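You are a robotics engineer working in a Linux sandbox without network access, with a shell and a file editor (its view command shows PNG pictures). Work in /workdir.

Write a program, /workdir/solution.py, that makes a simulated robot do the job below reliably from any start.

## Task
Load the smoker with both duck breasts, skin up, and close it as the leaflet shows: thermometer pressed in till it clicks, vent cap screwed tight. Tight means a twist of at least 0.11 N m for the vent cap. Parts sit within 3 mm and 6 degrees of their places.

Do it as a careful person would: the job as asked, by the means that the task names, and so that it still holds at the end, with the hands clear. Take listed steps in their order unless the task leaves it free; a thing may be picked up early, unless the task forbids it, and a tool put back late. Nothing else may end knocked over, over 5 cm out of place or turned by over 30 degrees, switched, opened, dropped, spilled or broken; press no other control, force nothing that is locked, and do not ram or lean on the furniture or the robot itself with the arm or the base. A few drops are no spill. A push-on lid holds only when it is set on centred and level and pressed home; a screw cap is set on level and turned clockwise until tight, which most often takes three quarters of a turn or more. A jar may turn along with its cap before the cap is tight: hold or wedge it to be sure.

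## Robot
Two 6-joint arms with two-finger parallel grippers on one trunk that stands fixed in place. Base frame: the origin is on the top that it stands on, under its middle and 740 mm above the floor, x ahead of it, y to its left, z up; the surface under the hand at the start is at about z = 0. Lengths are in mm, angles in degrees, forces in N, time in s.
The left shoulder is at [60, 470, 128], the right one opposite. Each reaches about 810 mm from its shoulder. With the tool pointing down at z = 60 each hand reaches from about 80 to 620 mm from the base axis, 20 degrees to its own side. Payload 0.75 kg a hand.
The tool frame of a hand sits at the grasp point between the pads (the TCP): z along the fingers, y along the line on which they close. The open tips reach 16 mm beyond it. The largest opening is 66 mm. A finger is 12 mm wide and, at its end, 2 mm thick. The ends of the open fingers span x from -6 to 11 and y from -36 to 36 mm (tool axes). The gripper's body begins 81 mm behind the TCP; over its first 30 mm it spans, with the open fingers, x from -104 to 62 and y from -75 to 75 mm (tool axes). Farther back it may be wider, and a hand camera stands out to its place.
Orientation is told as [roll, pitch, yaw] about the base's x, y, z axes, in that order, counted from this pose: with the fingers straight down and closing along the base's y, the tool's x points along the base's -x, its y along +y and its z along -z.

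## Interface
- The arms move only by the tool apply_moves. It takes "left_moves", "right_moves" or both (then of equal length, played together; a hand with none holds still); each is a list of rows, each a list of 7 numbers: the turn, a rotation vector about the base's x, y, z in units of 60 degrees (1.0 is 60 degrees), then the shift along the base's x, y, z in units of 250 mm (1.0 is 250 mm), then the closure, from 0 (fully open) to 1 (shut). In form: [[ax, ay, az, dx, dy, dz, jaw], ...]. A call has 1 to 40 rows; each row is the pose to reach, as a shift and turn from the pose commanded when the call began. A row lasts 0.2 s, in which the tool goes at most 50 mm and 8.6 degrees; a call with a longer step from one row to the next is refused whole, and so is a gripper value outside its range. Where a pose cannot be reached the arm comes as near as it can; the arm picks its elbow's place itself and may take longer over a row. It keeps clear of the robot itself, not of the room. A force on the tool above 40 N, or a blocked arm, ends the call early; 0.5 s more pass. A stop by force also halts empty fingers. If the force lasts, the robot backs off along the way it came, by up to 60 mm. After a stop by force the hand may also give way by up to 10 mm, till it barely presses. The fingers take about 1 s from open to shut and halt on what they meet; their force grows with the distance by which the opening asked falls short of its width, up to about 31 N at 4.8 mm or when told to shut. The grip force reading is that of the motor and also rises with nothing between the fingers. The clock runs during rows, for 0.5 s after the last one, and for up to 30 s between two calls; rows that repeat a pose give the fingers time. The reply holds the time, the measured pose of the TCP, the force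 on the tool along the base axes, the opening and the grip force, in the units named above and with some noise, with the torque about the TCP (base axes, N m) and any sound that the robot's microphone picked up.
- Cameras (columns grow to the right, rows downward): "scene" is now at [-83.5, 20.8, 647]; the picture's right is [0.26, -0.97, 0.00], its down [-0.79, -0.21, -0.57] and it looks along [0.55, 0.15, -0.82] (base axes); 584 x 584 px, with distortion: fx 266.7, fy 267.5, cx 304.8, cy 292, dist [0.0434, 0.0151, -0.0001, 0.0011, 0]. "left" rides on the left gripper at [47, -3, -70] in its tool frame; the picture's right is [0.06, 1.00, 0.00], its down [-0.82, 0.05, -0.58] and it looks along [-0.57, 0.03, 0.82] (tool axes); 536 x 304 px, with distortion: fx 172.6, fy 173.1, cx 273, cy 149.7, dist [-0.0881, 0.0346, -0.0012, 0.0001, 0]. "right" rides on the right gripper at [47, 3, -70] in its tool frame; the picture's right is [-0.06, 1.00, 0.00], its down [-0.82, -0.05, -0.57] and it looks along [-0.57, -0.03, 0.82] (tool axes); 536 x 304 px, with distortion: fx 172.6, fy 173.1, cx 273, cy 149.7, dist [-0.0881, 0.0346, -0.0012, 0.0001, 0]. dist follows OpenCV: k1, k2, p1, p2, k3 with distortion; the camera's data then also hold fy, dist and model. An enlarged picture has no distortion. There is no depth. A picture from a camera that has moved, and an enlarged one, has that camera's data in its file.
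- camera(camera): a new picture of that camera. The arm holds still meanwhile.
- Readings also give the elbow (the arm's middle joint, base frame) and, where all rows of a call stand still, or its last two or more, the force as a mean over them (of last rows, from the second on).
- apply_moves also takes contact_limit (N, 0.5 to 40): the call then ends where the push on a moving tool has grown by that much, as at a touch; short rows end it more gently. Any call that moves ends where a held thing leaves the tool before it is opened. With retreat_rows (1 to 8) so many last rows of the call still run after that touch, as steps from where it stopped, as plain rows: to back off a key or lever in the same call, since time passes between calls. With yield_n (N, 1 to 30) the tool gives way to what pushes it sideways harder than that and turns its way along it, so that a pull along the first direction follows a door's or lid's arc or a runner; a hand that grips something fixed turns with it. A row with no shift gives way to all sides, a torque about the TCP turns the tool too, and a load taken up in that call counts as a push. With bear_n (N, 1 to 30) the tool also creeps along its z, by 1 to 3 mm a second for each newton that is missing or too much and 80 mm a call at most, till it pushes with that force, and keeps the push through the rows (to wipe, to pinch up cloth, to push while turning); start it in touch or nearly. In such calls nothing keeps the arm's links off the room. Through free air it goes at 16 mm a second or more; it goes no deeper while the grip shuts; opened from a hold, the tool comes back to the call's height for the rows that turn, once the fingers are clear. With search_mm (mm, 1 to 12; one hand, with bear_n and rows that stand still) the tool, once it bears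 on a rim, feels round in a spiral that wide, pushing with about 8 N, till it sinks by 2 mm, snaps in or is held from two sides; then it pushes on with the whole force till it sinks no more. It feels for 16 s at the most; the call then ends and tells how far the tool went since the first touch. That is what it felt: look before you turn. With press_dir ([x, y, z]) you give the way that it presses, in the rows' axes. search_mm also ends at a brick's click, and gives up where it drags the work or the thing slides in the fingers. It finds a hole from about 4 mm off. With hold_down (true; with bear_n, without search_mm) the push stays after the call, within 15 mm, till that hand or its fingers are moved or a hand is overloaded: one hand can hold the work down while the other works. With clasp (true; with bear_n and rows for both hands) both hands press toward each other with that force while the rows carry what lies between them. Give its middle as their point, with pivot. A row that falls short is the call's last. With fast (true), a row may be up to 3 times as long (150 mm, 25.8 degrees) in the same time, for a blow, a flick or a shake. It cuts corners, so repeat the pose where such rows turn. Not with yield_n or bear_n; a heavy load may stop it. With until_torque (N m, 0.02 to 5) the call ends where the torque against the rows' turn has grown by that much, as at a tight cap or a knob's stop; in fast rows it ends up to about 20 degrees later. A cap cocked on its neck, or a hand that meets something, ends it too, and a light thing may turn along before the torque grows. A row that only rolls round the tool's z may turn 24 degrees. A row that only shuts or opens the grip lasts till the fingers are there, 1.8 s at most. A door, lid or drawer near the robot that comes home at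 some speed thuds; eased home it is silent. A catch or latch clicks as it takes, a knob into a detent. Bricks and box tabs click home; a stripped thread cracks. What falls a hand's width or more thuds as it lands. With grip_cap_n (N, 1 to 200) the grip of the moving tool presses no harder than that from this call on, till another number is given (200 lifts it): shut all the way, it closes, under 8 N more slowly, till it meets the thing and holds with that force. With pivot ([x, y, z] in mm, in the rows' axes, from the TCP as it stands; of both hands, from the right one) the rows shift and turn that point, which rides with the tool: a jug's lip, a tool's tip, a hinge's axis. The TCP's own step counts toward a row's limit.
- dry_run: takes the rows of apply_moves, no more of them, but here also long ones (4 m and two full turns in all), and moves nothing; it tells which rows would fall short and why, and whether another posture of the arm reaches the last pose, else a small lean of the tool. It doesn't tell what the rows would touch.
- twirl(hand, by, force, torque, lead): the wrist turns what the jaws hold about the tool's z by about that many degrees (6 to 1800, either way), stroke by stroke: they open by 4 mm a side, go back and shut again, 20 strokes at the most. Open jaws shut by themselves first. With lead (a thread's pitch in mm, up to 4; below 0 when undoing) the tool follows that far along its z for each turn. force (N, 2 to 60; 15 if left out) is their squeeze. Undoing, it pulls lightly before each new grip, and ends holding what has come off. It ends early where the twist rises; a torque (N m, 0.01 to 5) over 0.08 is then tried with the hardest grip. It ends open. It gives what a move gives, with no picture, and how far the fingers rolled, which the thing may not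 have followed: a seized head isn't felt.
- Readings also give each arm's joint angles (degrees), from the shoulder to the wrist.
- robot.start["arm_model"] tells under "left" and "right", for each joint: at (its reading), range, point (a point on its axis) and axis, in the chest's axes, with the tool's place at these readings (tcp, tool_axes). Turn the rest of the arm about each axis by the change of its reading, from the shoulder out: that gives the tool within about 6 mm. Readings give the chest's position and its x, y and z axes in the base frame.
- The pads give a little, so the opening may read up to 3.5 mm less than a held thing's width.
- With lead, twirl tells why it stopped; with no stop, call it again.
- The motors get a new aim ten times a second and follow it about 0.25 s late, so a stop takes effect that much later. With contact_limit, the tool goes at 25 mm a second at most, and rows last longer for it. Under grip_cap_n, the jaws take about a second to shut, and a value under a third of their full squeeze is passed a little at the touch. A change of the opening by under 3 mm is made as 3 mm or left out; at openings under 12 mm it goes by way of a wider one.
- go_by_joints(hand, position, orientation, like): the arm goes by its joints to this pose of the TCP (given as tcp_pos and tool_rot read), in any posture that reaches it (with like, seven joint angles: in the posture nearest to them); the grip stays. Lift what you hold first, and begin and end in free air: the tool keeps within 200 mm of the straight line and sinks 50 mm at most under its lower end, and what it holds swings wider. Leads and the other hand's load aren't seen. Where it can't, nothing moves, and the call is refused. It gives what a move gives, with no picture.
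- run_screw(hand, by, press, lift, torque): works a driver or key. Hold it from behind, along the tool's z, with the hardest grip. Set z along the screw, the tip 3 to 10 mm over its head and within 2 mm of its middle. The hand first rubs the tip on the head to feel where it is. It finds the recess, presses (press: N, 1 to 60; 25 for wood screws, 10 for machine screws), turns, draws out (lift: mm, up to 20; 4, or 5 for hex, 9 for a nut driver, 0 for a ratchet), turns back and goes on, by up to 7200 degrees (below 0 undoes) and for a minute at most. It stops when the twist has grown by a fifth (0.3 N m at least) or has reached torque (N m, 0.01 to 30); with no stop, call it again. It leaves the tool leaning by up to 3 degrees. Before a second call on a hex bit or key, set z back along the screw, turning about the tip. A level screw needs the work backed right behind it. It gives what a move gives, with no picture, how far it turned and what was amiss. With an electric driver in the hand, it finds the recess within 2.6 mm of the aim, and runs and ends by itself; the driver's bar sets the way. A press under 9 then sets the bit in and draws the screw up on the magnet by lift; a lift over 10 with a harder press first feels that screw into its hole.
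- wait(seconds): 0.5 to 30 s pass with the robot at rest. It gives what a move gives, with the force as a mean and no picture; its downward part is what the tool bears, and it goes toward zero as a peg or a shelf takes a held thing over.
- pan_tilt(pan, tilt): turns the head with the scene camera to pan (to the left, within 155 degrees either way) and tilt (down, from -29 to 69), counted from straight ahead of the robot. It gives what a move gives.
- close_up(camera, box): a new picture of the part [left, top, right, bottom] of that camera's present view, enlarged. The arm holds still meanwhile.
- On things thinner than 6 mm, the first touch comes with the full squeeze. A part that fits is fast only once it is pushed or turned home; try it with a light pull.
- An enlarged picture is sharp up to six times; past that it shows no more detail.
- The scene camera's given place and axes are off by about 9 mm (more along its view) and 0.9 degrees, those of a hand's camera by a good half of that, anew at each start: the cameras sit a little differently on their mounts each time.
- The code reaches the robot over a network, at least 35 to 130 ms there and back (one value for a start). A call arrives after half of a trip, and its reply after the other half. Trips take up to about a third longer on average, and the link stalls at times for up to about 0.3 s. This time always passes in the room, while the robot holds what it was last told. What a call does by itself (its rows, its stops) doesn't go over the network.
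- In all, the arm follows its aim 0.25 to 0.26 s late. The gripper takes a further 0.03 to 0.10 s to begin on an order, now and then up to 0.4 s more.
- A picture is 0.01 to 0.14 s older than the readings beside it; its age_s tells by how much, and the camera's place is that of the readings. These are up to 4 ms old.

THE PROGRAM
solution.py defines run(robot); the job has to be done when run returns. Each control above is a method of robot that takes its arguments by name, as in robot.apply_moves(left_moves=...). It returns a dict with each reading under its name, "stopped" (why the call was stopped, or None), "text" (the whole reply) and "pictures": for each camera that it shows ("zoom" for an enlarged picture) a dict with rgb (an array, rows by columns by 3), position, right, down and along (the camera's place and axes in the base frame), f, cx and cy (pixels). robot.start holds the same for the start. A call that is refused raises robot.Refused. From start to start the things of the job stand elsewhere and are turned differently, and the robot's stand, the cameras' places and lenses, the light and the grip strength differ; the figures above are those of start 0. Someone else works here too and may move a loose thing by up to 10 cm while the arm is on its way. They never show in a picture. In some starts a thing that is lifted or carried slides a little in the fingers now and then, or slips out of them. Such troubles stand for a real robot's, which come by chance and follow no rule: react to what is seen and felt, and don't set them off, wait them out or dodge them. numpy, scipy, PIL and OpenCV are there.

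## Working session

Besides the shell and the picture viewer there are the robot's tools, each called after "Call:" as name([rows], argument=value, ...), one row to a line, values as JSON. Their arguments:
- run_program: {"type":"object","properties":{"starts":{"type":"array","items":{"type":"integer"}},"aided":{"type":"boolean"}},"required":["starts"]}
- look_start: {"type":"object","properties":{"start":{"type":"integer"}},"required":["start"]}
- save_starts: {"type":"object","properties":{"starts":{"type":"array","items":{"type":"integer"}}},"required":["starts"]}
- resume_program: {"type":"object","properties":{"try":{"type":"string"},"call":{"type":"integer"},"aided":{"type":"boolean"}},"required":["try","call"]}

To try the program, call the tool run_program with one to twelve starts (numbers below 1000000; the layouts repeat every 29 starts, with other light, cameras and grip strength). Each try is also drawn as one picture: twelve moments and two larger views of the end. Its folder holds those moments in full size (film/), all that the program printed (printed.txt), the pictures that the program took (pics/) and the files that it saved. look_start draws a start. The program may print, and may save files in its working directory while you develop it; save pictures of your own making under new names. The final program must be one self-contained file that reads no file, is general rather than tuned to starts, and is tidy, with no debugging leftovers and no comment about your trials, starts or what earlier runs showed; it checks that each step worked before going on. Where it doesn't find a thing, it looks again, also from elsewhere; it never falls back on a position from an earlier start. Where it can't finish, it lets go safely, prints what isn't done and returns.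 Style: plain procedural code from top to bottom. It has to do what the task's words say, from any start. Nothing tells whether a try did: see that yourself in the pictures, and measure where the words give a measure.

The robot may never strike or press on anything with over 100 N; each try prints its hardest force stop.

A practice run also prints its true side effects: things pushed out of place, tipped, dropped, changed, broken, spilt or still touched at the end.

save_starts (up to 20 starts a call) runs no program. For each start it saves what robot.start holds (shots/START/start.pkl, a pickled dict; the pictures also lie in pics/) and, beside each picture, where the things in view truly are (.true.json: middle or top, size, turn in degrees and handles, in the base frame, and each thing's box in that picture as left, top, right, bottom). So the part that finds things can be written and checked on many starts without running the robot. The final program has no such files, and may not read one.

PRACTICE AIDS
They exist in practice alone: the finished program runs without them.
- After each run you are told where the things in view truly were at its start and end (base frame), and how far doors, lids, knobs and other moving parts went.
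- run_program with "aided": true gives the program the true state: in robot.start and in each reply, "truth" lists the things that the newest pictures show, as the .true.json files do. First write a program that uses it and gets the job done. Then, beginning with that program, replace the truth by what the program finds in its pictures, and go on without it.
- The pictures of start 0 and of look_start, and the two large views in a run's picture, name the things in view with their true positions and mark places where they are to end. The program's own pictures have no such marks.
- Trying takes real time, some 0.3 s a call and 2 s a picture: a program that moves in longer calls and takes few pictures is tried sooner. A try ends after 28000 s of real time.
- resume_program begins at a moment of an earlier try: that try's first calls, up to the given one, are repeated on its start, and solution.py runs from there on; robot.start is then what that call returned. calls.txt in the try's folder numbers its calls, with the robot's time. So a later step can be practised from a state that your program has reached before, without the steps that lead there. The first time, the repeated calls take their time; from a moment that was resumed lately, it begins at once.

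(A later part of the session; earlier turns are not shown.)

```bash
cd /workdir/dev; cat src/10_base.py src/20_shapes.py src/30_belief.py
```

```text
"""Loads the stovetop smoker and closes it in the order that its leaflet shows.

Parts are found by fitting their edges to the pictures. One Kalman filter holds the parts' poses
together with the errors of the arms and cameras, so every picture also calibrates the robot.
Lengths are in mm, angles in degrees, poses are 4 x 4 matrices.
"""
import itertools

import cv2
import numpy as np

HANDS = ('left', 'right')
PARTS = ('pan', 'cup', 'puck', 'tray', 'rack', 'duck1', 'duck2', 'lid', 'thermometer', 'cap')
state = {}
inv, norm = np.linalg.inv, np.linalg.norm


# ---------------------------------------------------------------- poses

def turn(x=0.0, y=0.0, z=0.0):
    T = np.eye(4)
    T[:3, :3] = cv2.Rodrigues(np.radians([x, y, z]))[0]
    return T


def shift(x=0.0, y=0.0, z=0.0):
    T = np.eye(4)
    T[:3, 3] = x, y, z
    return T


def twist(d):
    return shift(*d[:3]) @ turn(*d[3:])


def untwist(T):
    return np.r_[T[:3, 3], np.degrees(cv2.Rodrigues(T[:3, :3])[0].ravel())]


def apart(A, B):
    """The distance and the angle between two poses."""
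    d = untwist(inv(A) @ B)
    return norm(d[:3]), norm(d[3:])


def carry(T, points):
    return points @ T[:3, :3].T + T[:3, 3]


def unit(v):
    return v / (norm(v, axis=-1, keepdims=True) + 1e-9)


def tilt_of(T):
    return np.degrees(np.arccos(np.clip(T[2, 2], -1, 1)))


def yaw_of(T):
    return np.degrees(np.arctan2(T[1, 0] - T[0, 1], T[0, 0] + T[1, 1]))


DOWN = np.diag([-1.0, 1.0, -1.0, 1.0])


# ---------------------------------------------------------------- arms

SHOULDER = {'left': np.array([60.0, 470.0, 128.0]), 'right': np.array([60.0, -470.0, 128.0])}
WAITING = {hand: shift(260, SHOULDER[hand][1], 290) @ DOWN for hand in HANDS}
UPPER_ARM, FOREARM, HAND, ELBOW_BEND = 305.9, 300.0, 199.8, 11.3


def links(hand, q):
    """Poses of the elbow, the wrist and the tool."""
    elbow = shift(*SHOULDER[hand]) @ turn(z=q[0]) @ turn(y=q[1] + ELBOW_BEND) @ shift(z=UPPER_ARM)
    wrist = elbow @ turn(y=q[2] - ELBOW_BEND) @ shift(z=FOREARM) @ turn(z=q[3])
    return elbow, wrist, wrist @ turn(y=q[4]) @ turn(z=q[5]) @ shift(z=HAND)


def wrist_of(hand, T):
    """The place of the wrist, counted from the shoulder."""
    return T[:3, 3] - HAND * T[:3, 2] - SHOULDER[hand]


def joints(hand, T):
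    w = wrist_of(hand, T)
    span = np.clip(norm(w), 50, UPPER_ARM + FOREARM - 0.01)
    base = np.degrees(np.arctan2(w[1], w[0]))
    upper = np.degrees(np.arctan2(np.hypot(w[0], w[1]), w[2])
                       - np.arccos((UPPER_ARM ** 2 + span ** 2 - FOREARM ** 2) / (2 * UPPER_ARM * span)))
    bend = 180 - np.degrees(np.arccos((UPPER_ARM ** 2 + FOREARM ** 2 - span ** 2) / (2 * UPPER_ARM * FOREARM)))
    M = (turn(z=base) @ turn(y=upper + bend)).T @ T
    wrist = np.degrees([np.arctan2(M[1, 2], M[0, 2]), np.arccos(np.clip(M[2, 2], -1, 1)), np.arctan2(M[2, 1], -M[2, 0])])
    return np.r_[base, upper - ELBOW_BEND, bend + ELBOW_BEND, wrist]


def read_pose(reply, hand):
    roll, pitch, yaw = reply[hand + '_tool_rot']
    return shift(*reply[hand + '_tcp_pos']) @ turn(z=yaw) @ turn(y=pitch) @ turn(x=roll) @ DOWN


# ---------------------------------------------------------------- shapes
# A part's frame lies in the middle of its foot. A solid is (round, x, y, a, b, bottom, top, wall).
# An edge sample is a point, its direction and a radius: with a radius it is a rod's outline.

def block(a, b, bottom, top, wall=0.0, x=0.0, y=0.0):
    return False, x, y, a, b, bottom, top, wall


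def drum(r, bottom, top, wall=0.0, x=0.0, b=None):
    return True, x, 0.0, r, b or r, bottom, top, wall


def line(a, b, count, radius=0.0):
    a, b = np.array(a, float), np.array(b, float)
    t = (np.arange(count)[:, None] + 0.5) / count
    return np.c_[a + t * (b - a), np.tile(unit(b - a), (count, 1)), np.full(count, radius)]


def rod(a, b, count, radius):
    return np.vstack([line(a, b, count, radius), line(b, a, count, radius)])


def oval(a, z, count=36, x=0.0, b=None, power=2.0, radius=0.0):
    b = b or a
    t = np.linspace(0, 2 * np.pi, 721)
    curve = np.c_[np.cos(t), np.sin(t)]
    curve = curve / (abs(curve) ** power).sum(1, keepdims=True) ** (1 / power) * [a, b]
    length = np.r_[0, np.cumsum(norm(np.diff(curve, axis=0), axis=1))]
    i = np.searchsorted(length, (np.arange(count) + 0.5) / count * length[-1])
    return np.c_[curve[i] + [x, 0], np.full(count, z), unit(curve[i + 1] - curve[i - 1]), np.zeros(count), np.full(count, radius)]


def frame(a, b, z, radius=0.0, corner=10.0):
    sides = [line((s * (corner - a), -s * b, z), (s * (a - corner), -s * b, z), 18, radius) for s in (1, -1)]
    ends = [line((s * a, s * (corner - b), z), (s * a, s * (b - corner), z), 14, radius) for s in (1, -1)]
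    return np.vstack(sides + ends)


def bead(a, b, top, radius):
    return np.vstack([frame(a - radius, b - radius, top - radius, s * radius) for s in (1, -1)])


def upright(r, bottom, top, count=4, x=0.0, y=0.0):
    return rod((x, y, bottom), (x, y, top), count, r)


VENT, GROMMET = -88.3, 98.5
ROUND = ('cup', 'puck', 'cap', 'thermometer')
SOLIDS = {
    'pan': [block(119.8, 82.3, 0, 92.8, 2.4), block(118, 80, 0, 4), drum(33, 4, 9, 4.2),
            *[block(8.4, 79, 4, 30.2, x=s * 108.8) for s in (1, -1)],
            *[block(11, 35, 73, 79.3, x=s * 131) for s in (1, -1)]],
    'cup': [drum(28, 0, 15.5, 3.2), drum(26, 0, 5)],
    'puck': [drum(23.4, 0, 19)],
    'tray': [block(112.8, 75.1, 0, 11.5, 2.2), block(112, 74, 0, 3), drum(8.8, 3, 20)],
    'rack': [block(5, 22, 46, 56)],
    'duck': [drum(27, 4, 13.5, b=60.3), drum(22, 0, 19, b=53), drum(14, 19, 26, b=40)],
    'lid': [block(120, 82.5, 7, 10.7), block(116, 78.5, 0, 7), drum(18.3, 21.5, 36), drum(9, 10, 22), drum(10.5, 10, 25, 3.7, VENT),
            drum(10, 10, 16, 7, GROMMET)],
    'cap': [drum(15.8, 0, 16.7)],
    'thermometer': [drum(22, 39, 49.7), drum(9, 33, 39), drum(2.4, 2, 33)],
    'holder': [drum(13, 0, 34)],
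}
EDGES = {
    'pan': [bead(120, 82.5, 94, 1.3), frame(120, 82.5, 0), frame(100.4, 79.6, 4),
            oval(28.8, 4), oval(28.8, 8), oval(33, 4), oval(33, 10.5),
            *[line((s * x, -60, 30.2), (s * x, 60, 30.2), 14) for s in (1, -1) for x in (100.2, 116.7)],
            *[line((s * 142, -26, 79.3), (s * 142, 26, 79.3), 8) for s in (1, -1)]],
    'cup': [oval(28, 15.7), oval(24.5, 14.9), oval(24.5, 5), oval(28, 0), upright(28, 1, 15)],
    'puck': [oval(23.4, 19), oval(23.4, 0), upright(23.4, 1, 18)],
    'tray': [bead(113, 75.3, 12.8, 1.3), frame(109.7, 72, 3.5), frame(112.6, 74.9, 0),
             oval(7.8, 20, 20, radius=1), oval(8.8, 3, 20), upright(8.8, 4, 19)],
    'rack': [bead(101.4, 65.6, 25.3, 2), rod((0, -20, 51.3), (0, 20, 51.3), 12, 5.7),
             *[rod((x, -55, 23.3), (x, 55, 23.3), 4, 1.3) for x in (np.arange(10) - 4.5) * 18.2],
             *[upright(2, 2, 19, 3, x, y) for x in (-99, 99) for y in (-55, 55)]],
    'duck': [oval(27.3, 13.5, 72, b=60.6, power=2.4), oval(27.3, 5.3, 40, b=60.6, power=2.4)],
    'lid': [frame(120, 82.5, 10.7), frame(120, 82.5, 7), oval(16.5, 35.3, 28, radius=2), oval(18.5, 21.8, 28), upright(18.5, 23, 34),
            oval(10.6, 25, 16, VENT), oval(6.7, 25.3, 16, VENT), oval(10.6, 10.7, 16, VENT),
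            oval(10.1, 17, 16, GROMMET), oval(2.7, 16, 10, GROMMET), oval(10, 10.7, 16, GROMMET)],
    'cap': [oval(15.8, 16.7), oval(15.8, 0), upright(15.8, 1, 15)],
    'thermometer': [oval(22, 49.7), oval(22, 39), oval(19.8, 50), upright(22, 40, 49, 3), oval(9, 33, 16), upright(2.45, 6, 31, 10)],
    'holder': [oval(13, 34, 24), oval(13, 0, 24), upright(13, 2, 32, 8)],
}
EDGES = {kind: np.vstack(pieces) for kind, pieces in EDGES.items()}


def kind_of(name):
    return name.rstrip('12')


def middle_of(kind):
    return np.array([0, 0, (EDGES[kind][:, 2].min() + EDGES[kind][:, 2].max()) / 2])


def size_of(kind):
    return norm(EDGES[kind][:, :3] - middle_of(kind), axis=1).max()


def finger_edges(width):
    pairs = (((7, 0, 16.3), (-1.3, 0, 16), 6), ((7.3, 1.6, 16.3), (12.9, 13.4, -10.9), 14), ((-2.4, 0, 15.9), (-17.2, 4.1, -24.9), 14))
    return np.vstack([line(*[(x, s * (width / 2 + y), z) for x, y, z in (a, b)], count) for s in (1, -1) for a, b, count in pairs])


FINGER = np.array([(8.1, 0, 16.3), (-2.4, 0, 16), (7.3, 1.6, 16.3), (-2.4, 1.6, 16), (12.9, 13.4, -11), (-11, 13.4, -11),
                   (20, 22, -50), (-26, 22, -50), (20, 6, -50), (-26, 6.6, -50), (18, 24, -64), (18, 6, -64)])
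CARRIAGE = np.array([(30, 12, -45), (30, 60, -45), (0, 25, -55), (0, 60, -55)])


def fingers(width, shape=FINGER):
    return [(shape + [0, width / 2, 0]) * [1, s, 1] for s in (1, -1)]


GRIPPER = [block(30, 75, -112, -81), block(26, 23, -140, -81, x=-80), block(10, 10, -92, -66, x=53), block(36, 32, -200, -112)]
BALL = unit(np.array([p for p in itertools.product((-1.0, 0.0, 1.0), repeat=3) if any(p)]))


def corners(solid):
    _, x, y, a, b, bottom, top, _ = solid
    return np.array(list(itertools.product((x - a, x + a), (y - b, y + b), (bottom, top))))


def distance(solids, points):
    """How far points are from the solids; below zero inside them."""
    least = np.full(len(points), np.inf)
    for is_round, x, y, a, b, bottom, top, wall in solids:
        flat = abs(points[:, :2] - [x, y])
        side = (norm(flat / [a, b], axis=1) - 1) * min(a, b) if is_round else (flat - [a, b]).max(1)
        side = np.maximum(side, -side - wall) if wall else side
        least = np.minimum(least, np.maximum(side, np.maximum(bottom - points[:, 2], points[:, 2] - top)))
    return least


def passage(is_round, a, b, start, ray):
    """Where rays enter and leave an upright prism of endless height, as fractions of their length."""
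    o, d = start[:2] / [a, b], ray[:, :2] / [a, b]
    if is_round:
        square = (d * d).sum(1) + 1e-12
        middle = -(d @ o) / square
        half = np.sqrt(np.maximum(middle ** 2 - (o @ o - 1) / square, 0))
        return middle - half, middle + half
    near, far = (-np.sign(d + 1e-12) - o) / (d + 1e-12), (np.sign(d + 1e-12) - o) / (d + 1e-12)
    return near.max(1), far.min(1)


def hidden(solids, eye, points):
    """Which points the solids hide from the eye."""
    ray = points - eye
    depth = np.zeros(len(points))
    for is_round, x, y, a, b, bottom, top, wall in solids:
        start = eye - [x, y, 0]
        levels = (np.array([[bottom + 0.3], [top - 0.3]]) - eye[2]) / (ray[:, 2] + 1e-9)
        low, high = np.maximum(levels.min(0), 0), np.minimum(levels.max(0), 1)
        for sign, inset in ((1, 0.3), (-1, wall - 0.3))[:2 if wall else 1]:
            enter, leave = passage(is_round, a - inset, b - inset, start, ray)
            depth += sign * np.maximum(np.minimum(leave, high) - np.maximum(enter, low), 0)
    return depth * norm(ray, axis=1) > 0.6


def outline(edges, eye):
    """The points and directions of edge samples as seen from the eye."""
    points, along, radius = edges[:, :3], edges[:, 3:6], edges[:, 6:]
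    back = eye - points
    back = back - along * (back * along).sum(1, keepdims=True)
    lean = np.clip(abs(radius) / norm(back, axis=1, keepdims=True), 0, 1)
    return points + radius * np.sqrt(1 - lean ** 2) * unit(np.cross(along, back)) + abs(radius) * lean * unit(back), along


# ---------------------------------------------------------------- belief
# An arm's errors are its joints' offsets, their play, their sag under its own weight, their sag under
# a load and its base's place.

PLAY = np.array([0.25, 0.15, 0.2, 0.25, 0.25, 0.15])
PLAY_TRAVEL = np.array([1.5, 8.0, 8.0, 1.5, 2.0, 2.0])
SPREAD = {**{hand: np.r_[0.9, 0.9, 0.9, 2.2, 2.2, 2.2, PLAY, 0.5, 0.5, 0.4, 0.4, 0.0, 1.5, 1.5, 1.0] for hand in HANDS},
          **{hand + ' camera': np.r_[4.5, 4.5, 4.5, 0.4, 0.4, 0.4] for hand in HANDS},
          'scene camera': np.r_[5.0, 5.0, 10.0, 0.7, 0.7, 0.7],
          **{name: np.ones(6) for name in PARTS}}
ENDS = np.cumsum([len(spread) for spread in SPREAD.values()])
SLOT = {name: np.arange(end - len(spread), end) for (name, spread), end in zip(SPREAD.items(), ENDS)}
FIT_NOISE = np.array([0.25, 0.25, 0.3, 0.15, 0.15, 0.1])


def camera_pose(picture):
    T = shift(*picture['position'])
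    u, _, v = np.linalg.svd(np.array([picture['right'], picture['down'], picture['along']]).T)
    T[:3, :3] = u @ v
    return T


def begin(robot):
    start = robot.start
    state.clear()
    state.update(robot=robot, reply=start, lens=start['pictures'], head=camera_pose(start['pictures']['scene']),
                 errors=np.zeros(ENDS[-1]), cover=np.diag(np.concatenate(list(SPREAD.values())) ** 2),
                 poses={}, parent={}, fitted=set(), fallen=set(), fixtures={}, heard=[], failures=[], setbacks=0, before=None,
                 random=np.random.default_rng(0),
                 drive={hand: dict(jaw=0.0, weight=0.0, emptied=False, rub=np.ones(6)) for hand in HANDS},
                 q={hand: joints(hand, read_pose(start, hand)) for hand in HANDS},
                 mount={hand: inv(read_pose(start, hand)) @ camera_pose(start['pictures'][hand]) for hand in HANDS})


def joint_errors(hand, q, errors):
    e = errors[SLOT[hand]]
    elbow, wrist, tool = links(hand, q)
    outward = np.array([np.cos(np.radians(q[0])), np.sin(np.radians(q[0])), 0])
    weight = np.cross(tool[:3, 2], [0, 0, -1])
    wrist_levers = [weight @ wrist[:3, 2], weight @ wrist[:3, 1]]
    reaches = [(a[:3, 3] - b) @ outward / 300 for a, b in ((wrist, SHOULDER[hand]), (tool, SHOULDER[hand]), (tool, elbow[:3, 3]))]
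    sag = e[12:16] * [reaches[0] - 1.3, reaches[2] - 1, *wrist_levers] + e[16] * np.r_[reaches[1:], 2 * np.array(wrist_levers)]
    return e[:6] + e[6:12] + np.r_[0, sag, 0]


def where(name, errors=None):
    """The believed true pose of a hand, a camera or a part."""
    errors = state['errors'] if errors is None else errors
    e = errors[SLOT[name]]
    if name in HANDS:
        q = state['q'][name]
        return shift(*e[17:]) @ links(name, q + joint_errors(name, q, errors))[2]
    if name == 'scene camera':
        return state['head'] @ twist(e)
    if name.endswith('camera'):
        hand = name.split()[0]
        return where(hand, errors) @ state['mount'][hand] @ twist(e)
    own = state['poses'][name] @ twist(e)
    return where(state['parent'][name], errors) @ own if state['parent'][name] else own


def centre(name):
    return carry(where(name), middle_of(kind_of(name)))


def holder(name):
    return state['parent'].get(name) if state['parent'].get(name) in HANDS else None


def load_of(hand):
    return [name for name in state['poses'] if holder(name) == hand]


def lineage(name):
    """A thing and all that carries it."""
    parent = name.split()[0] if name.endswith('camera') else state['parent'].get(name)
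    return {name} | (lineage(parent) if parent in SLOT else set())


def forget(slots):
    state['errors'][slots] = state['cover'][slots] = state['cover'][:, slots] = 0


def loosen(name, spread):
    """Trust a part's pose less: along its carrier's axes, and about the fingertips if it is held."""
    own = state['poses'][name]
    pivot = shift(z=8) if holder(name) else shift(*own[:3, 3])
    root = np.array([untwist(inv(own) @ pivot @ twist(d) @ inv(pivot) @ own) for d in np.diag(spread) / 100]).T * 100
    state['cover'][np.ix_(SLOT[name], SLOT[name])] += root @ root.T


def set_part(name, T, spread, parent=None):
    """Believe anew that a part is at T: in a hand, on another part or loose."""
    if holder(name):
        expect_load(holder(name), 0.0)
    state['poses'][name] = inv(where(parent)) @ T if parent else T
    state['parent'][name] = parent
    forget(SLOT[name])
    loosen(name, spread)


def expect_load(hand, weight):
    slot = SLOT[hand][16]
    forget(slot)
    state['errors'][slot], state['cover'][slot, slot], state['drive'][hand]['weight'] = 0.04 * weight, (0.024 * weight) ** 2, weight


def note_joints(hand, q):
    keep = np.exp(-abs(q - state['q'][hand]) / PLAY_TRAVEL)
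    i = SLOT[hand][6:12]
    state['q'][hand] = q
    state['errors'][i] *= keep
    state['cover'][i] *= keep[:, None]
    state['cover'][:, i] *= keep
    state['cover'][i, i] += (1 - keep ** 2) * PLAY ** 2


def relation(viewer, name):
    """The pose of one thing in the frame of another, and its derivative by the errors."""
    T = inv(where(viewer)) @ where(name)
    slope = np.zeros((6, ENDS[-1]))
    for key in lineage(viewer) ^ lineage(name):
        for i in SLOT[key]:
            errors = state['errors'].copy()
            errors[i] += 0.1
            slope[:, i] = untwist(inv(T) @ inv(where(viewer, errors)) @ where(name, errors)) / 0.1
    return T, slope


def learn(slope, root, change, precision):
    """Take in a fit, which is told in units of its prior's spread (root)."""
    gain = state['cover'] @ slope.T @ inv(root).T
    state['errors'] += gain @ change
    state['cover'] -= gain @ (np.eye(6) - inv(precision)) @ gain.T
    for name in state['poses']:
        state['poses'][name] = state['poses'][name] @ twist(state['errors'][SLOT[name]])
        state['errors'][SLOT[name]] = 0


def assume_level(name, carrier, z):
    """Believe that a part rests level at this height on its carrier."""
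    T, slope = relation(carrier, name)
    root = np.linalg.cholesky(slope @ state['cover'] @ slope.T + np.eye(6) * 1e-3)
    spread = np.array([1e3, 1e3, 0.4, 0.25, 0.25, 1e3])
    miss = untwist(inv(T) @ shift(*T[:2, 3], z) @ turn(z=yaw_of(T))) / spread
    weight = root / spread[:, None]
    precision = np.eye(6) + weight.T @ weight
    learn(slope, root, np.linalg.solve(precision, weight.T @ miss), precision)
```

```bash
cd /workdir/dev; cat src/40_fit.py src/45_find.py
```

```text
# ---------------------------------------------------------------- fitting edges to pictures

FAR = 1e4


def project(picture, points):
    return points[..., :2] / np.maximum(points[..., 2:], 1) * picture['f'] + [picture['cx'], picture['cy']]


def gradients(picture):
    if 'gradients' not in picture:
        image = cv2.GaussianBlur(np.log(picture['rgb'].astype(np.float32) + 20), (0, 0), 0.9)
        picture['gradients'] = cv2.Sobel(image, -1, 1, 0, scale=1 / 8), cv2.Sobel(image, -1, 0, 1, scale=1 / 8)
    return picture['gradients']


def robot_mask(picture, camera, covers=()):
    """For each pixel, from which depth on the robot or these clouds of points fill it."""
    mask, lumps = np.full(picture['rgb'].shape[:2], FAR, np.float32), list(covers)
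    view = inv(where(camera + ' camera'))
    for hand in HANDS:
        tool = where(hand)
        width = state['reply'][hand + '_width']
        lumps += [carry(tool, finger) for finger in fingers(width) + fingers(width, CARRIAGE)]
        if hand != camera:
            elbow, wrist, _ = links(hand, state['q'][hand])
            bones = SHOULDER[hand] * [1, 1, 0], SHOULDER[hand], elbow[:3, 3], wrist[:3, 3], carry(tool, np.array([0, 0, -130]))
            lumps += [carry(tool, corners(solid)) for solid in GRIPPER]
            lumps += [np.vstack([a + BALL * r, b + BALL * r]) for a, b, r in zip(bones, bones[1:], (70, 45, 48, 48))]
    for points in sorted((carry(view, lump) for lump in lumps), key=lambda points: -points[:, 2].min()):
        ahead = points[points[:, 2] > 5]
        if len(ahead) > 2:
            cv2.fillConvexPoly(mask, cv2.convexHull(np.clip(project(picture, ahead), -2e4, 2e4).astype(np.int32)), points[:, 2].min())
    return cv2.erode(mask, np.ones((7, 7), np.uint8))


def edge_candidates(picture, pixels, normals, reach):
    """The strongest edges across each sample: their offsets in pixels and their weights."""
    steps = np.arange(-reach - 1, reach + 2)
    tangents = normals[:, ::-1] * [1, -1]
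    gx = gy = 0
    for side in (-2, 0, 2):
        grid = ((pixels + side * tangents)[:, None] + steps[:, None] * normals[:, None]).astype(np.float32)
        gx, gy = (g + cv2.remap(image, grid, None, cv2.INTER_LINEAR) / 3 for g, image in zip((gx, gy), gradients(picture)))
    across, along = (norm(gx * v[:, :1, None] + gy * v[:, 1:, None], axis=2) / 1.73 for v in (normals, tangents))
    a, b, c = across[:, :-2], across[:, 1:-1], across[:, 2:]
    strength = np.where((b > a) & (b >= c), np.maximum(b - 2 * along[:, 1:-1], 0), 0)
    offsets = steps[1:-1] + np.clip(0.5 * (a - c) / np.minimum(a - 2 * b + c, -1e-9), -0.5, 0.5)
    best = np.argsort(-strength, 1)[:, :8]
    strength = np.take_along_axis(strength, best, 1)
    return np.take_along_axis(offsets, best, 1), strength ** 2 / (strength ** 2 + 0.015 ** 2)


def guesses(slopes, offsets, weights, blur, start, count=600):
    """Likely pose changes, each grown from a few edges drawn at random."""
    random, rows = state['random'], np.arange(count)
    mean, cover = np.tile(-start, (count, 1)), np.tile(np.eye(6), (count, 1, 1))
    odds = weights.max(1) + 1e-6
    for _ in range(10):
        i = random.choice(len(slopes), count, p=odds / odds.sum())
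        gain = np.einsum('hab,hb->ha', cover, slopes[i])
        variance = (gain * slopes[i]).sum(1) + blur ** 2
        miss = offsets[i] - (slopes[i] * mean).sum(1, keepdims=True)
        merit = np.log(weights[i] + 1e-9) - 0.5 * miss ** 2 / variance[:, None] + random.gumbel(size=miss.shape)
        k = merit.argmax(1)
        trust = (merit[rows, k] > -3.5) / variance
        mean += gain * (miss[rows, k] * trust)[:, None]
        cover -= gain[:, :, None] * gain[:, None] * trust[:, None, None]
    some = slice(None, None, max(1, len(slopes) // 150))
    miss = offsets[some] - (mean @ slopes[some].T)[:, :, None]
    support = (weights[some] * np.exp(-0.5 * (miss / (1.5 * blur)) ** 2)).max(2).sum(1) * some.step
    return list(mean[np.argsort(((mean + start) ** 2).sum(1) - support)[:12]])


def polish(slopes, offsets, weights, blur, start, change):
    rows = np.arange(len(slopes))
    for _ in range(6):
        miss = offsets - (slopes @ change)[:, None]
        match = weights * np.exp(-0.5 * (miss / blur) ** 2)
        k = match.argmax(1)
        support = match[rows, k]
        pull = slopes.T * support / (2 * blur) ** 2
        precision = pull @ slopes + np.eye(6)
        change = change + np.linalg.solve(precision, pull @ miss[rows, k] - change - start)
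    return support.sum() - ((change + start) ** 2).sum(), change, support, precision


def samples(picture, edges, solids, screens, T):
    """The edge samples of a thing at T (camera frame) that the picture shows: points, pixels and normals."""
    eye = inv(T)[:3, 3]
    points, along = outline(edges, eye)
    seen = carry(T, points)
    pixels = project(picture, seen)
    size = np.array(picture['rgb'].shape[1::-1])
    ok = (seen[:, 2] > 20) & (pixels > 3).all(1) & (pixels < size - 4).all(1) & ~hidden(solids, eye, points)
    for other_solids, other in screens:
        ok &= ~hidden(other_solids, inv(other)[:3, 3], carry(inv(other), seen))
    if 'mask' in picture:
        ok[ok] = picture['mask'][pixels[ok, 1].astype(int), pixels[ok, 0].astype(int)] > seen[ok, 2]
    tangents = unit(project(picture, carry(T, points[ok] + 0.2 * along[ok])) - pixels[ok])
    return points[ok], pixels[ok], tangents[:, ::-1] * [-1, 1]


def fit(views, T, root, solids=(), screens=(), rounds=((True, 2.5), (True, 1.6), (False, 1.2), (False, 0.9))):
    """Fit a thing near T to views (picture, edges). Gives its change, that one's precision and each sample's support."""
    total, precision, support = np.zeros(6), np.eye(6), np.zeros(0)
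    for wide, blur in rounds:
        now = T @ twist(root @ total)
        found = []
        for picture, edges in views:
            points, pixels, normals = samples(picture, edges, solids, screens, now)
            if len(points) >= 8:
                moved = [project(picture, carry(T @ twist(root @ (total + step)), points)) for step in np.eye(6) * 0.02]
                slopes = ((np.array(moved) - pixels) * normals).sum(2).T / 0.02
                grain = np.hypot(1, 0.22 * picture['f'] / carry(now, points)[:, 2:])
                reach = int(min(60, 2.5 * norm(slopes, axis=1).mean() * wide + 5 * grain.mean()))
                offsets, weights = edge_candidates(picture, pixels, normals, reach)
                found.append((slopes / grain, offsets / grain, weights))
        if not found:
            return np.zeros(6), np.eye(6), np.zeros(0)
        data = [np.vstack(column) for column in zip(*found)]
        trials = [np.zeros(6)] + (guesses(*data, blur, total) if wide else [])
        _, change, support, precision = max((polish(*data, blur, total, trial) for trial in trials), key=lambda result: result[0])
        total = total + change
    return total, precision, support


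def snap(camera, box=None):
    """A new picture without distortion, of the whole view or a part of it."""
    height, width = state['lens'][camera]['rgb'].shape[:2]
    box = np.clip(box if box is not None else [0, 0, width, height], 0, [width, height] * 2)
    picture = dict(state['robot'].close_up(camera=camera, box=[int(v) for v in box])['pictures']['zoom'])
    if camera == 'scene':
        state['head'] = camera_pose(picture)
    return picture


def snap_around(camera, points, margin):
    """A picture that is enlarged round these points."""
    lens = state['lens'][camera]
    size = np.array(lens['rgb'].shape[1::-1])
    seen = carry(inv(where(camera + ' camera')), (points[:, None] + BALL * margin).reshape(-1, 3))
    pixels = np.clip(project(lens, seen), 0, size)
    low, high = pixels.min(0), pixels.max(0)
    half = size / 2 * np.clip(((high - low) / size).max(), 1 / 6, 1)
    middle = np.clip((low + high) / 2, half, size - half)
    return snap(camera, np.r_[middle - half, middle + half])


def screens_for(name, viewer):
    view = inv(where(viewer))
    return [(SOLIDS[kind_of(other)], view @ where(other)) for other in state['poses'] if other != name]


def measure(picture, camera, name):
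    """Fit a part to a picture and believe the result if its edges are there. Gives None if it is out of sight."""
    viewer, kind = camera + ' camera', kind_of(name)
    if 'mask' not in picture:
        picture['mask'] = robot_mask(picture, camera)
    T, slope = relation(viewer, name)
    root = np.linalg.cholesky(slope @ state['cover'] @ slope.T + np.diag(FIT_NOISE ** 2))
    change, precision, support = fit([(picture, EDGES[kind])], T, root, SOLIDS[kind], screens_for(name, viewer))
    tight = norm(root[:2]) < 2.5
    if len(support) < 10:
        return None
    if support.mean() < (0.35 if norm(change) < 1.3 and tight else 0.42) + 4 / len(support) or norm(change) > 5.5:
        return False if len(support) >= 30 else None
    learn(slope, root, change, precision)
    return True


def look(camera, *names):
    """Look at parts with a camera, and tell for each whether it is about where it was expected."""
    picture = snap_around(camera, np.vstack([carry(where(name), EDGES[kind_of(name)][::4, :3]) for name in names]), 18)
    answers = []
    for name in names:
        seen = measure(picture, camera, name)
        if seen is False:
            cover = state['cover'].copy()
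            loosen(name, [4, 0.3, 4, 1, 9, 3] if holder(name) else [5, 5, 0, 0, 0, 3] if name == 'pan' else [5, 5, 3, 3, 3, 4])
            seen = measure(picture, camera, name)
            if not (seen or holder(name)):
                state['cover'] = cover
        answers.append(seen)
    return answers


def measure_fingers(hand, views):
    T, slope = relation(hand + ' camera', hand)
    root = np.linalg.cholesky(slope @ state['cover'] @ slope.T + np.diag(FIT_NOISE ** 2) / 4)
    change, precision, support = fit(views, T, root, rounds=((True, 4), (True, 2.5), (True, 1.5), (False, 1.2), (False, 0.9)))
    if support.mean() < 0.6:
        return False
    learn(slope, root, change, precision)
    return True


# ---------------------------------------------------------------- finding parts

CELL = 2.0
GRID = np.stack(np.meshgrid(np.arange(-40, 720, CELL), np.arange(-720, 800, CELL), indexing='ij'), -1)
BOARD = 9.0
ROBOT_PARTS = [(True, 0, 0, 50, 50, 0, 700, 0), *[(True, 50, y, r, r, 0, top, 0) for y in (-470, 470) for r, top in ((110, 180), (95, 280))]]
# Per kind: the height and the outline of its rim, the step of the search in yaw, its colour and that one's weight.
RIMS = {'pan': (93, frame(119, 81.5, 0), 3, 'grey', 0.1), 'lid': (10, frame(120, 82.5, 0), 3, 'green', 1.0),
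        'tray': (12, frame(112, 74.3, 0), 3, 'grey', 0.1), 'rack': (24, EDGES['rack'][:128], 3, 'grey', 0.0),
        'duck': (14, oval(27.5, 0, 64, b=61, power=2.3), 9, 'light', 0.6), 'cup': (15, oval(26.7, 0), 180, 'grey', 0.1),
        'puck': (19, oval(23.4, 0), 180, 'yellow', 0.6), 'cap': (16, oval(15.8, 0), 180, 'yellow', 0.6),
        'thermometer': (30, oval(22, 0), 180, 'white', 1.0), 'holder': (34, oval(13, 0), 180, 'light', 0.5)}
MARKS = {'lid': ('red', oval(6.5, 17, 8, GROMMET)), 'thermometer': ('grey', line((0, 0, 3), (0, 0, 50), 10)), 'cup': ('grey', oval(14, 5, 8)),
         'puck': ('yellow', oval(14, 19, 12)), 'cap': ('yellow', oval(13, 12, 12))}
LEANS = {'cup': 14, 'puck': 18, 'cap': 26}
FALLEN_SLACK = np.array([9.0, 9.0, 12.0, 7.0, 7.0, 4.0])


def survey():
    """Enlarged pictures of the whole table from the head."""
    lens = state['lens']['scene']
    ends = np.array([(x, y, z) for x, z in ((-10, 0), (620, 70)) for y in (-680, 780)])
    pixels = np.clip(project(lens, carry(inv(where('scene camera')), ends)), 0, lens['rgb'].shape[1::-1])
    size = 0.75 * lens['f']
    starts = [np.linspace(low, high - size, int((high - low) / (0.85 * size)) + 1) for low, high in zip(pixels.min(0), pixels.max(0))]
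    return [snap('scene', [x, y, x + size, y + size]) for y in starts[1] for x in starts[0]]


def shade(image, colour):
    """How much of a colour there is in log colours."""
    r, g, b = np.moveaxis(image, -1, 0)
    ramps = {'grey': (0.25 - np.ptp(image, axis=-1)) / 0.15, 'green': (g - np.maximum(r, b) - 0.1) / 0.12,
             'yellow': (np.minimum(r, g) - b - 0.28) / 0.25, 'blue': (b - np.maximum(r, g) - 0.1) / 0.1, 'red': (r - g - 0.3) / 0.3}
    return np.clip(ramps[colour], 0, 1) if colour in ramps else g if colour == 'light' else image.min(-1)


def mosaic(pictures, camera, seen, covers=()):
    """The pictures' log colours at a grid of points (camera frame), and where neither the robot nor the covers are in the way."""
    total, weight = np.zeros(seen.shape, np.float32), np.zeros(seen.shape[:2], np.float32)
    for picture in pictures:
        mask = robot_mask(picture, camera, covers)
        x, y = cv2.split(project(picture, seen).astype(np.float32))
        share = np.clip(np.minimum(np.minimum(x, mask.shape[1] - 1 - x), np.minimum(y, mask.shape[0] - 1 - y)), 0, 40)
        share *= (seen[..., 2] > 40) & (cv2.remap(mask, x, y, cv2.INTER_NEAREST) == FAR)
        image = cv2.remap(np.log(cv2.blur(picture['rgb'], (3, 3)).astype(np.float32) + 20), x, y, cv2.INTER_LINEAR)
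        both = (share > 0) & (weight > 0)
        if both.sum() > 100:
            image += np.median(total[both] / weight[both, None] - image[both], 0)
        total += image * share[..., None]
        weight += share
    return total / np.maximum(weight, 1e-6)[..., None], weight > 0


def plan_view(pictures, camera, z, covers=()):
    """The pictures laid on the level z, and where they show neither the robot, the towel nor the covers."""
    seen = carry(inv(where(camera + ' camera')), np.dstack([GRID, np.full(GRID.shape[:2], z)]))
    image, known = mosaic(pictures, camera, seen, covers)
    towel = cv2.morphologyEx((shade(image, 'blue') > 0.5).astype(np.uint8), cv2.MORPH_OPEN, np.ones((3, 3), np.uint8))
    return image, known & (cv2.morphologyEx(towel, cv2.MORPH_CLOSE, np.ones((9, 9), np.uint8)) == 0)


def edge_field(image, known, former=None):
    """The edges' directions as doubled angles, each as long as its edge is clear. Those of a former image are left out."""
    def slopes_of(layers):
        return cv2.Sobel(layers, -1, 0, 1, scale=1 / 8) + 1j * cv2.Sobel(layers, -1, 1, 0, scale=1 / 8)

    slopes = slopes_of(image)
    field = (slopes ** 2).mean(2) * cv2.erode(known.astype(np.uint8), np.ones((3, 3), np.uint8))
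    if former is not None:
        field *= norm(slopes_of(image - former), axis=2) > 0.55 * norm(slopes, axis=2)
    return (np.dstack([field.real, field.imag]) / (abs(field) + 0.035 ** 2)[..., None]).astype(np.float32)


def sweep(kind, image, known):
    """The likeliest places of a kind's rim in a plan view: (score, x and y, yaw)."""
    _, rim, yaw_step, colour, emphasis = RIMS[kind]
    tint = shade(image, colour)
    layers = np.dstack([edge_field(image, known), np.where(known, tint, np.median(tint[known]))]).astype(np.float32)
    stride = 2 if yaw_step < 180 else 1
    layers, grid = cv2.GaussianBlur(layers, (0, 0), 0.6 * stride)[::stride, ::stride], GRID[::stride, ::stride]
    half = int((norm(rim[:, :2], axis=1).max() + 16) / CELL / stride)
    layers = cv2.copyMakeBorder(layers, *[half] * 4, cv2.BORDER_REPLICATE)
    best, yaws = np.full(grid.shape[:2], -9.0), np.zeros(grid.shape[:2])
    for yaw in range(0, 180, yaw_step):
        cells = np.round(carry(turn(z=yaw), rim[:, :3])[:, :2] / CELL / stride).astype(np.int32) + half
        across = -(carry(turn(z=yaw), rim[:, 3:6]) @ [1, 1j, 0]) ** 2
        stencil = np.zeros((2 * half + 1, 2 * half + 1, 3), np.float32)
        np.add.at(stencil, tuple(cells.T), np.c_[across.real, across.imag, 0 * across.real] / len(rim))
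        inside = cv2.fillConvexPoly(np.zeros(stencil.shape[:2], np.uint8), cv2.convexHull(cells[:, ::-1].copy()), 1)
        around = cv2.dilate(inside, np.ones((3, 3), np.uint8), iterations=6 // stride) - inside
        depth = cv2.distanceTransform(inside, cv2.DIST_L2, 3)
        stencil[..., 2] = emphasis * (depth / depth.sum() - around / around.sum())
        score = cv2.matchTemplate(layers, stencil, cv2.TM_CCORR)
        best, yaws = np.maximum(best, score), np.where(score > best, yaw, yaws)
    best[distance(ROBOT_PARTS, np.c_[grid.reshape(-1, 2), np.ones(best.size)]).reshape(best.shape) < 5] = -9
    places = []
    for _ in range(5):
        i = np.unravel_index(best.argmax(), best.shape)
        places.append((best[i], grid[i], yaws[i]))
        best[norm(grid - grid[i], axis=2) < 25] = -9
    return places


def attitudes(kind, yaw):
    """The ways in which a part may lie on a level top, with its rim's middle on the z axis: (pose, that middle's height)."""
    middle = 44.4 if kind == 'thermometer' else RIMS[kind][0]
    ways = [(turn(z=yaw + flip), middle) for flip in (0, 180)[:1 + (kind == 'lid')]]
    if kind in LEANS:
        ways += [(turn(z=azimuth) @ turn(y=LEANS[kind]), middle) for azimuth in range(0, 360, 72)]
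    if kind == 'thermometer':
        ways += [(turn(y=180), 5.3)] + [(turn(z=azimuth) @ turn(y=61), 21.8) for azimuth in range(0, 360, 30)]
    return [(way @ shift(z=-middle), height) for way, height in ways]


def slack(kind):
    """How little is known of a part's pose where it was first seen."""
    lean = {'pan': 0.15, 'lid': 2.5, 'tray': 2, 'rack': 2, 'duck': 4, 'holder': 0.5}.get(kind, 7)
    return np.array([5, 5, 4, lean, lean, 4 * (RIMS[kind][2] < 180) + 0.1])


def off_centre(picture, point):
    """By how many pixels a point (camera frame) lies outside a picture."""
    half = np.array(picture['rgb'].shape[1::-1]) / 2
    return (abs(project(picture, point) - half) - half).max()


def best_pose(name, pictures, camera, starts, spread):
    """Fit a part from each of these starts (bonus, pose). Gives the best fit's worth and pose."""
    kind, view, results = kind_of(name), inv(where(camera + ' camera')), [(-np.inf, 0.0, None)]
    screens = screens_for(name, camera + ' camera')
    twins = [centre(other) for other in state['poses'] if other != name and kind_of(other) == kind]
    for picture in pictures:
        picture['mask'] = robot_mask(picture, camera)
    for bonus, T in starts:
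        nearest = sorted(pictures, key=lambda picture: off_centre(picture, carry(view @ T, middle_of(kind))))
        change, _, support = fit([(picture, EDGES[kind]) for picture in nearest[:4 if RIMS[kind][2] < 9 else 1]], view @ T, np.diag(spread),
                                 SOLIDS[kind], screens, ((True, 2.2), (True, 1.5), (False, 1.0)))
        worth = (support.sum() - 0.5 * change @ change) / (len(support) + 12) - 0.08 * (T[2, 2] < 0.99)
        T = T @ twist(spread * change)
        if kind in MARKS:
            marks = carry(view @ T, MARKS[kind][1][:, :3])
            picture = min(pictures, key=lambda picture: off_centre(picture, marks.mean(0)))
            colours = cv2.remap(picture['rgb'], project(picture, marks)[None].astype(np.float32), None, cv2.INTER_LINEAR)
            worth -= 0.25 * (1 - shade(np.log(colours + 20.0), MARKS[kind][0]).mean())
        if all(norm(along_sight(camera, carry(T, middle_of(kind)), twin[2]) - twin) > 15 for twin in twins):
            results.append((worth + bonus, worth, T))
    return max(results, key=lambda result: result[0])[1:]


def covers_for(names, camera):
    """Clouds of points on these known things, which are not to be mistaken for others."""
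    eye = where(camera + ' camera')
    clouds = [carry(where(name), outline(EDGES[kind_of(name)], (inv(where(name)) @ eye)[:3, 3])[0]) for name in names if name in state['poses']]
    fixtures = [state['fixtures'][name] for name in names if name in state['fixtures']]
    return clouds + [carry(T, np.vstack([corners(solid) for solid in solids])) for solids, T in fixtures]


def along_sight(camera, point, z):
    """The point at the height z that a camera sees in line with this one."""
    eye = where(camera + ' camera')[:3, 3]
    return eye + (point - eye) * (z - eye[2]) / (point[2] - eye[2])


def detect(name, pictures, camera, covered, level=BOARD / 2, middle=(0, 0), radius=2000):
    """The worth and the pose of the best match for a part that stands on a level top, in pictures from one place."""
    kind = kind_of(name)
    z = RIMS[kind][0] + level
    image, known = plan_view(pictures, camera, z, covers_for([other for other in covered if other != name], camera))
    known &= norm(GRID - middle[:2], axis=2) < radius
    places = sweep(kind, image, known) if known.sum() > 200 else []
    starts = [(0.3 * score, shift(*along_sight(camera, np.r_[place, z], level + height)) @ way)
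              for score, place, yaw in places if score > 0.6 * places[0][0] for way, height in attitudes(kind, yaw)]
    return best_pose(name, pictures, camera, starts, slack(kind) + [0, 0, 0, 1, 1, 0])


def facing(direction):
    """The least turn that takes the z axis to this direction."""
    x, y, z = direction
    return turn(*unit(np.array([-y, x, 0])) * np.degrees(np.arctan2(np.hypot(x, y), z)))


def tumbles(kind):
    """All the turns that a part may have after a fall."""
    step, steepest = (20, 90 if kind == 'puck' else 180) if kind in ROUND else (11, 45)
    leans = [turn(tilt * np.cos(azimuth), tilt * np.sin(azimuth)) for tilt in range(0, steepest + 1, step)
             for azimuth in np.linspace(0, 2 * np.pi, int(360 * np.sin(np.radians(tilt)) / step) + 1, endpoint=False)]
    return [lean @ turn(z=yaw) for lean in leans for yaw in np.arange(0, 180, 180 if kind in ROUND else 650 / size_of(kind))]


def hunt(name, pictures, camera, point, radius, former=None):
    """The worth and the pose of the best match for a part that fell near a point, however it lies."""
    kind, eye = kind_of(name), where(camera + ' camera')
    ray, cell = carry(inv(eye), point), 1 + size_of(kind) / 45
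    view, half = eye @ facing(ray), int((radius + size_of(kind)) / cell)
    steps = np.arange(-2 * half, 2 * half + 1) * cell / 2
    seen = carry(facing(ray), np.dstack([*np.meshgrid(steps, steps), np.full((len(steps), len(steps)), norm(ray))]))
    field = edge_field(*mosaic(pictures, camera, seen), former and mosaic(former, camera, seen)[0])
    field = cv2.GaussianBlur(field, (0, 0), 1.3)[::2, ::2]
    lens, matches = dict(rgb=field, f=norm(ray) / cell, cx=half, cy=half), []
    for way, level in itertools.product(tumbles(kind), (0, 32, 64, 96) if off_pan(point) < radius else (0, 32)):
        way = way @ shift(*-middle_of(kind))
        height = level + BOARD / 2 - carry(way, EDGES[kind][:, :3])[:, 2].min()
        T = inv(view) @ shift(*along_sight(camera, point, height)) @ way
        _, pixels, normals = samples(lens, EDGES[kind][::1 + len(EDGES[kind]) // 200], SOLIDS[kind], (), T)
        if len(pixels) > 10 and height < 150:
            cells, across = np.round(pixels).astype(int), (normals @ [1j, 1]) ** 2
            corner = cells.min(0)
            stencil = np.zeros((*np.ptp(cells, axis=0)[::-1] + 1, 2), np.float32)
            np.add.at(stencil, tuple((cells - corner).T[::-1]), np.c_[across.real, across.imag])
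            _, score, _, place = cv2.minMaxLoc(cv2.matchTemplate(field, stencil, cv2.TM_CCORR))
            T = view @ facing(np.r_[place - corner, lens['f']]) @ T
            middle = carry(T, middle_of(kind))
            matches.append((score / (len(pixels) + 20), shift(*along_sight(camera, middle, height) - middle) @ T))
    starts = []
    for score, T in sorted(matches, key=lambda match: -match[0]):
        if len(starts) < 12 and all(sum(apart(T, other)) > 25 for _, other in starts):
            starts.append((score, T))
    starts += [(score, T @ turn(z=180)) for score, T in starts if kind == 'lid']
    return best_pose(name, pictures, camera, starts, FALLEN_SLACK)


def map_table(pictures):
    """Note where the table is seen and where it is bare, and the leaflet, which leans back from its foot."""
    image, known = plan_view(pictures, 'scene', 0)
    warmth = cv2.blur(image[..., 0] - image[..., 1], (3, 3))
    state['seen'], state['bare'] = known, known & (warmth > 0.5 * np.median(warmth[known & (GRID[..., 0] < 200)]))
    image, known = plan_view(pictures, 'scene', 0, covers_for(['pan'], 'scene'))
    white, far = shade(image, 'white') * (shade(image, 'grey') > 0), known & (GRID[..., 0] > 580)
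    _, labels = cv2.connectedComponents((known & (white > np.percentile(white[far], 90) - 0.25)).astype(np.uint8))
    cells = GRID[labels == np.bincount(labels[far & (labels > 0)]).argmax()]
    foot = np.percentile(cells[:, 0], 1)
    ends = np.percentile(cells[cells[:, 0] < foot + 40, 1], [0, 100])
    steps = [block(45, max(np.ptp(ends) / 2, 210) + 5, z, z + 92, x=40 + z / 3) for z in (0, 92, 184)]
    state['fixtures']['leaflet'] = steps, shift(foot, ends.mean())
```

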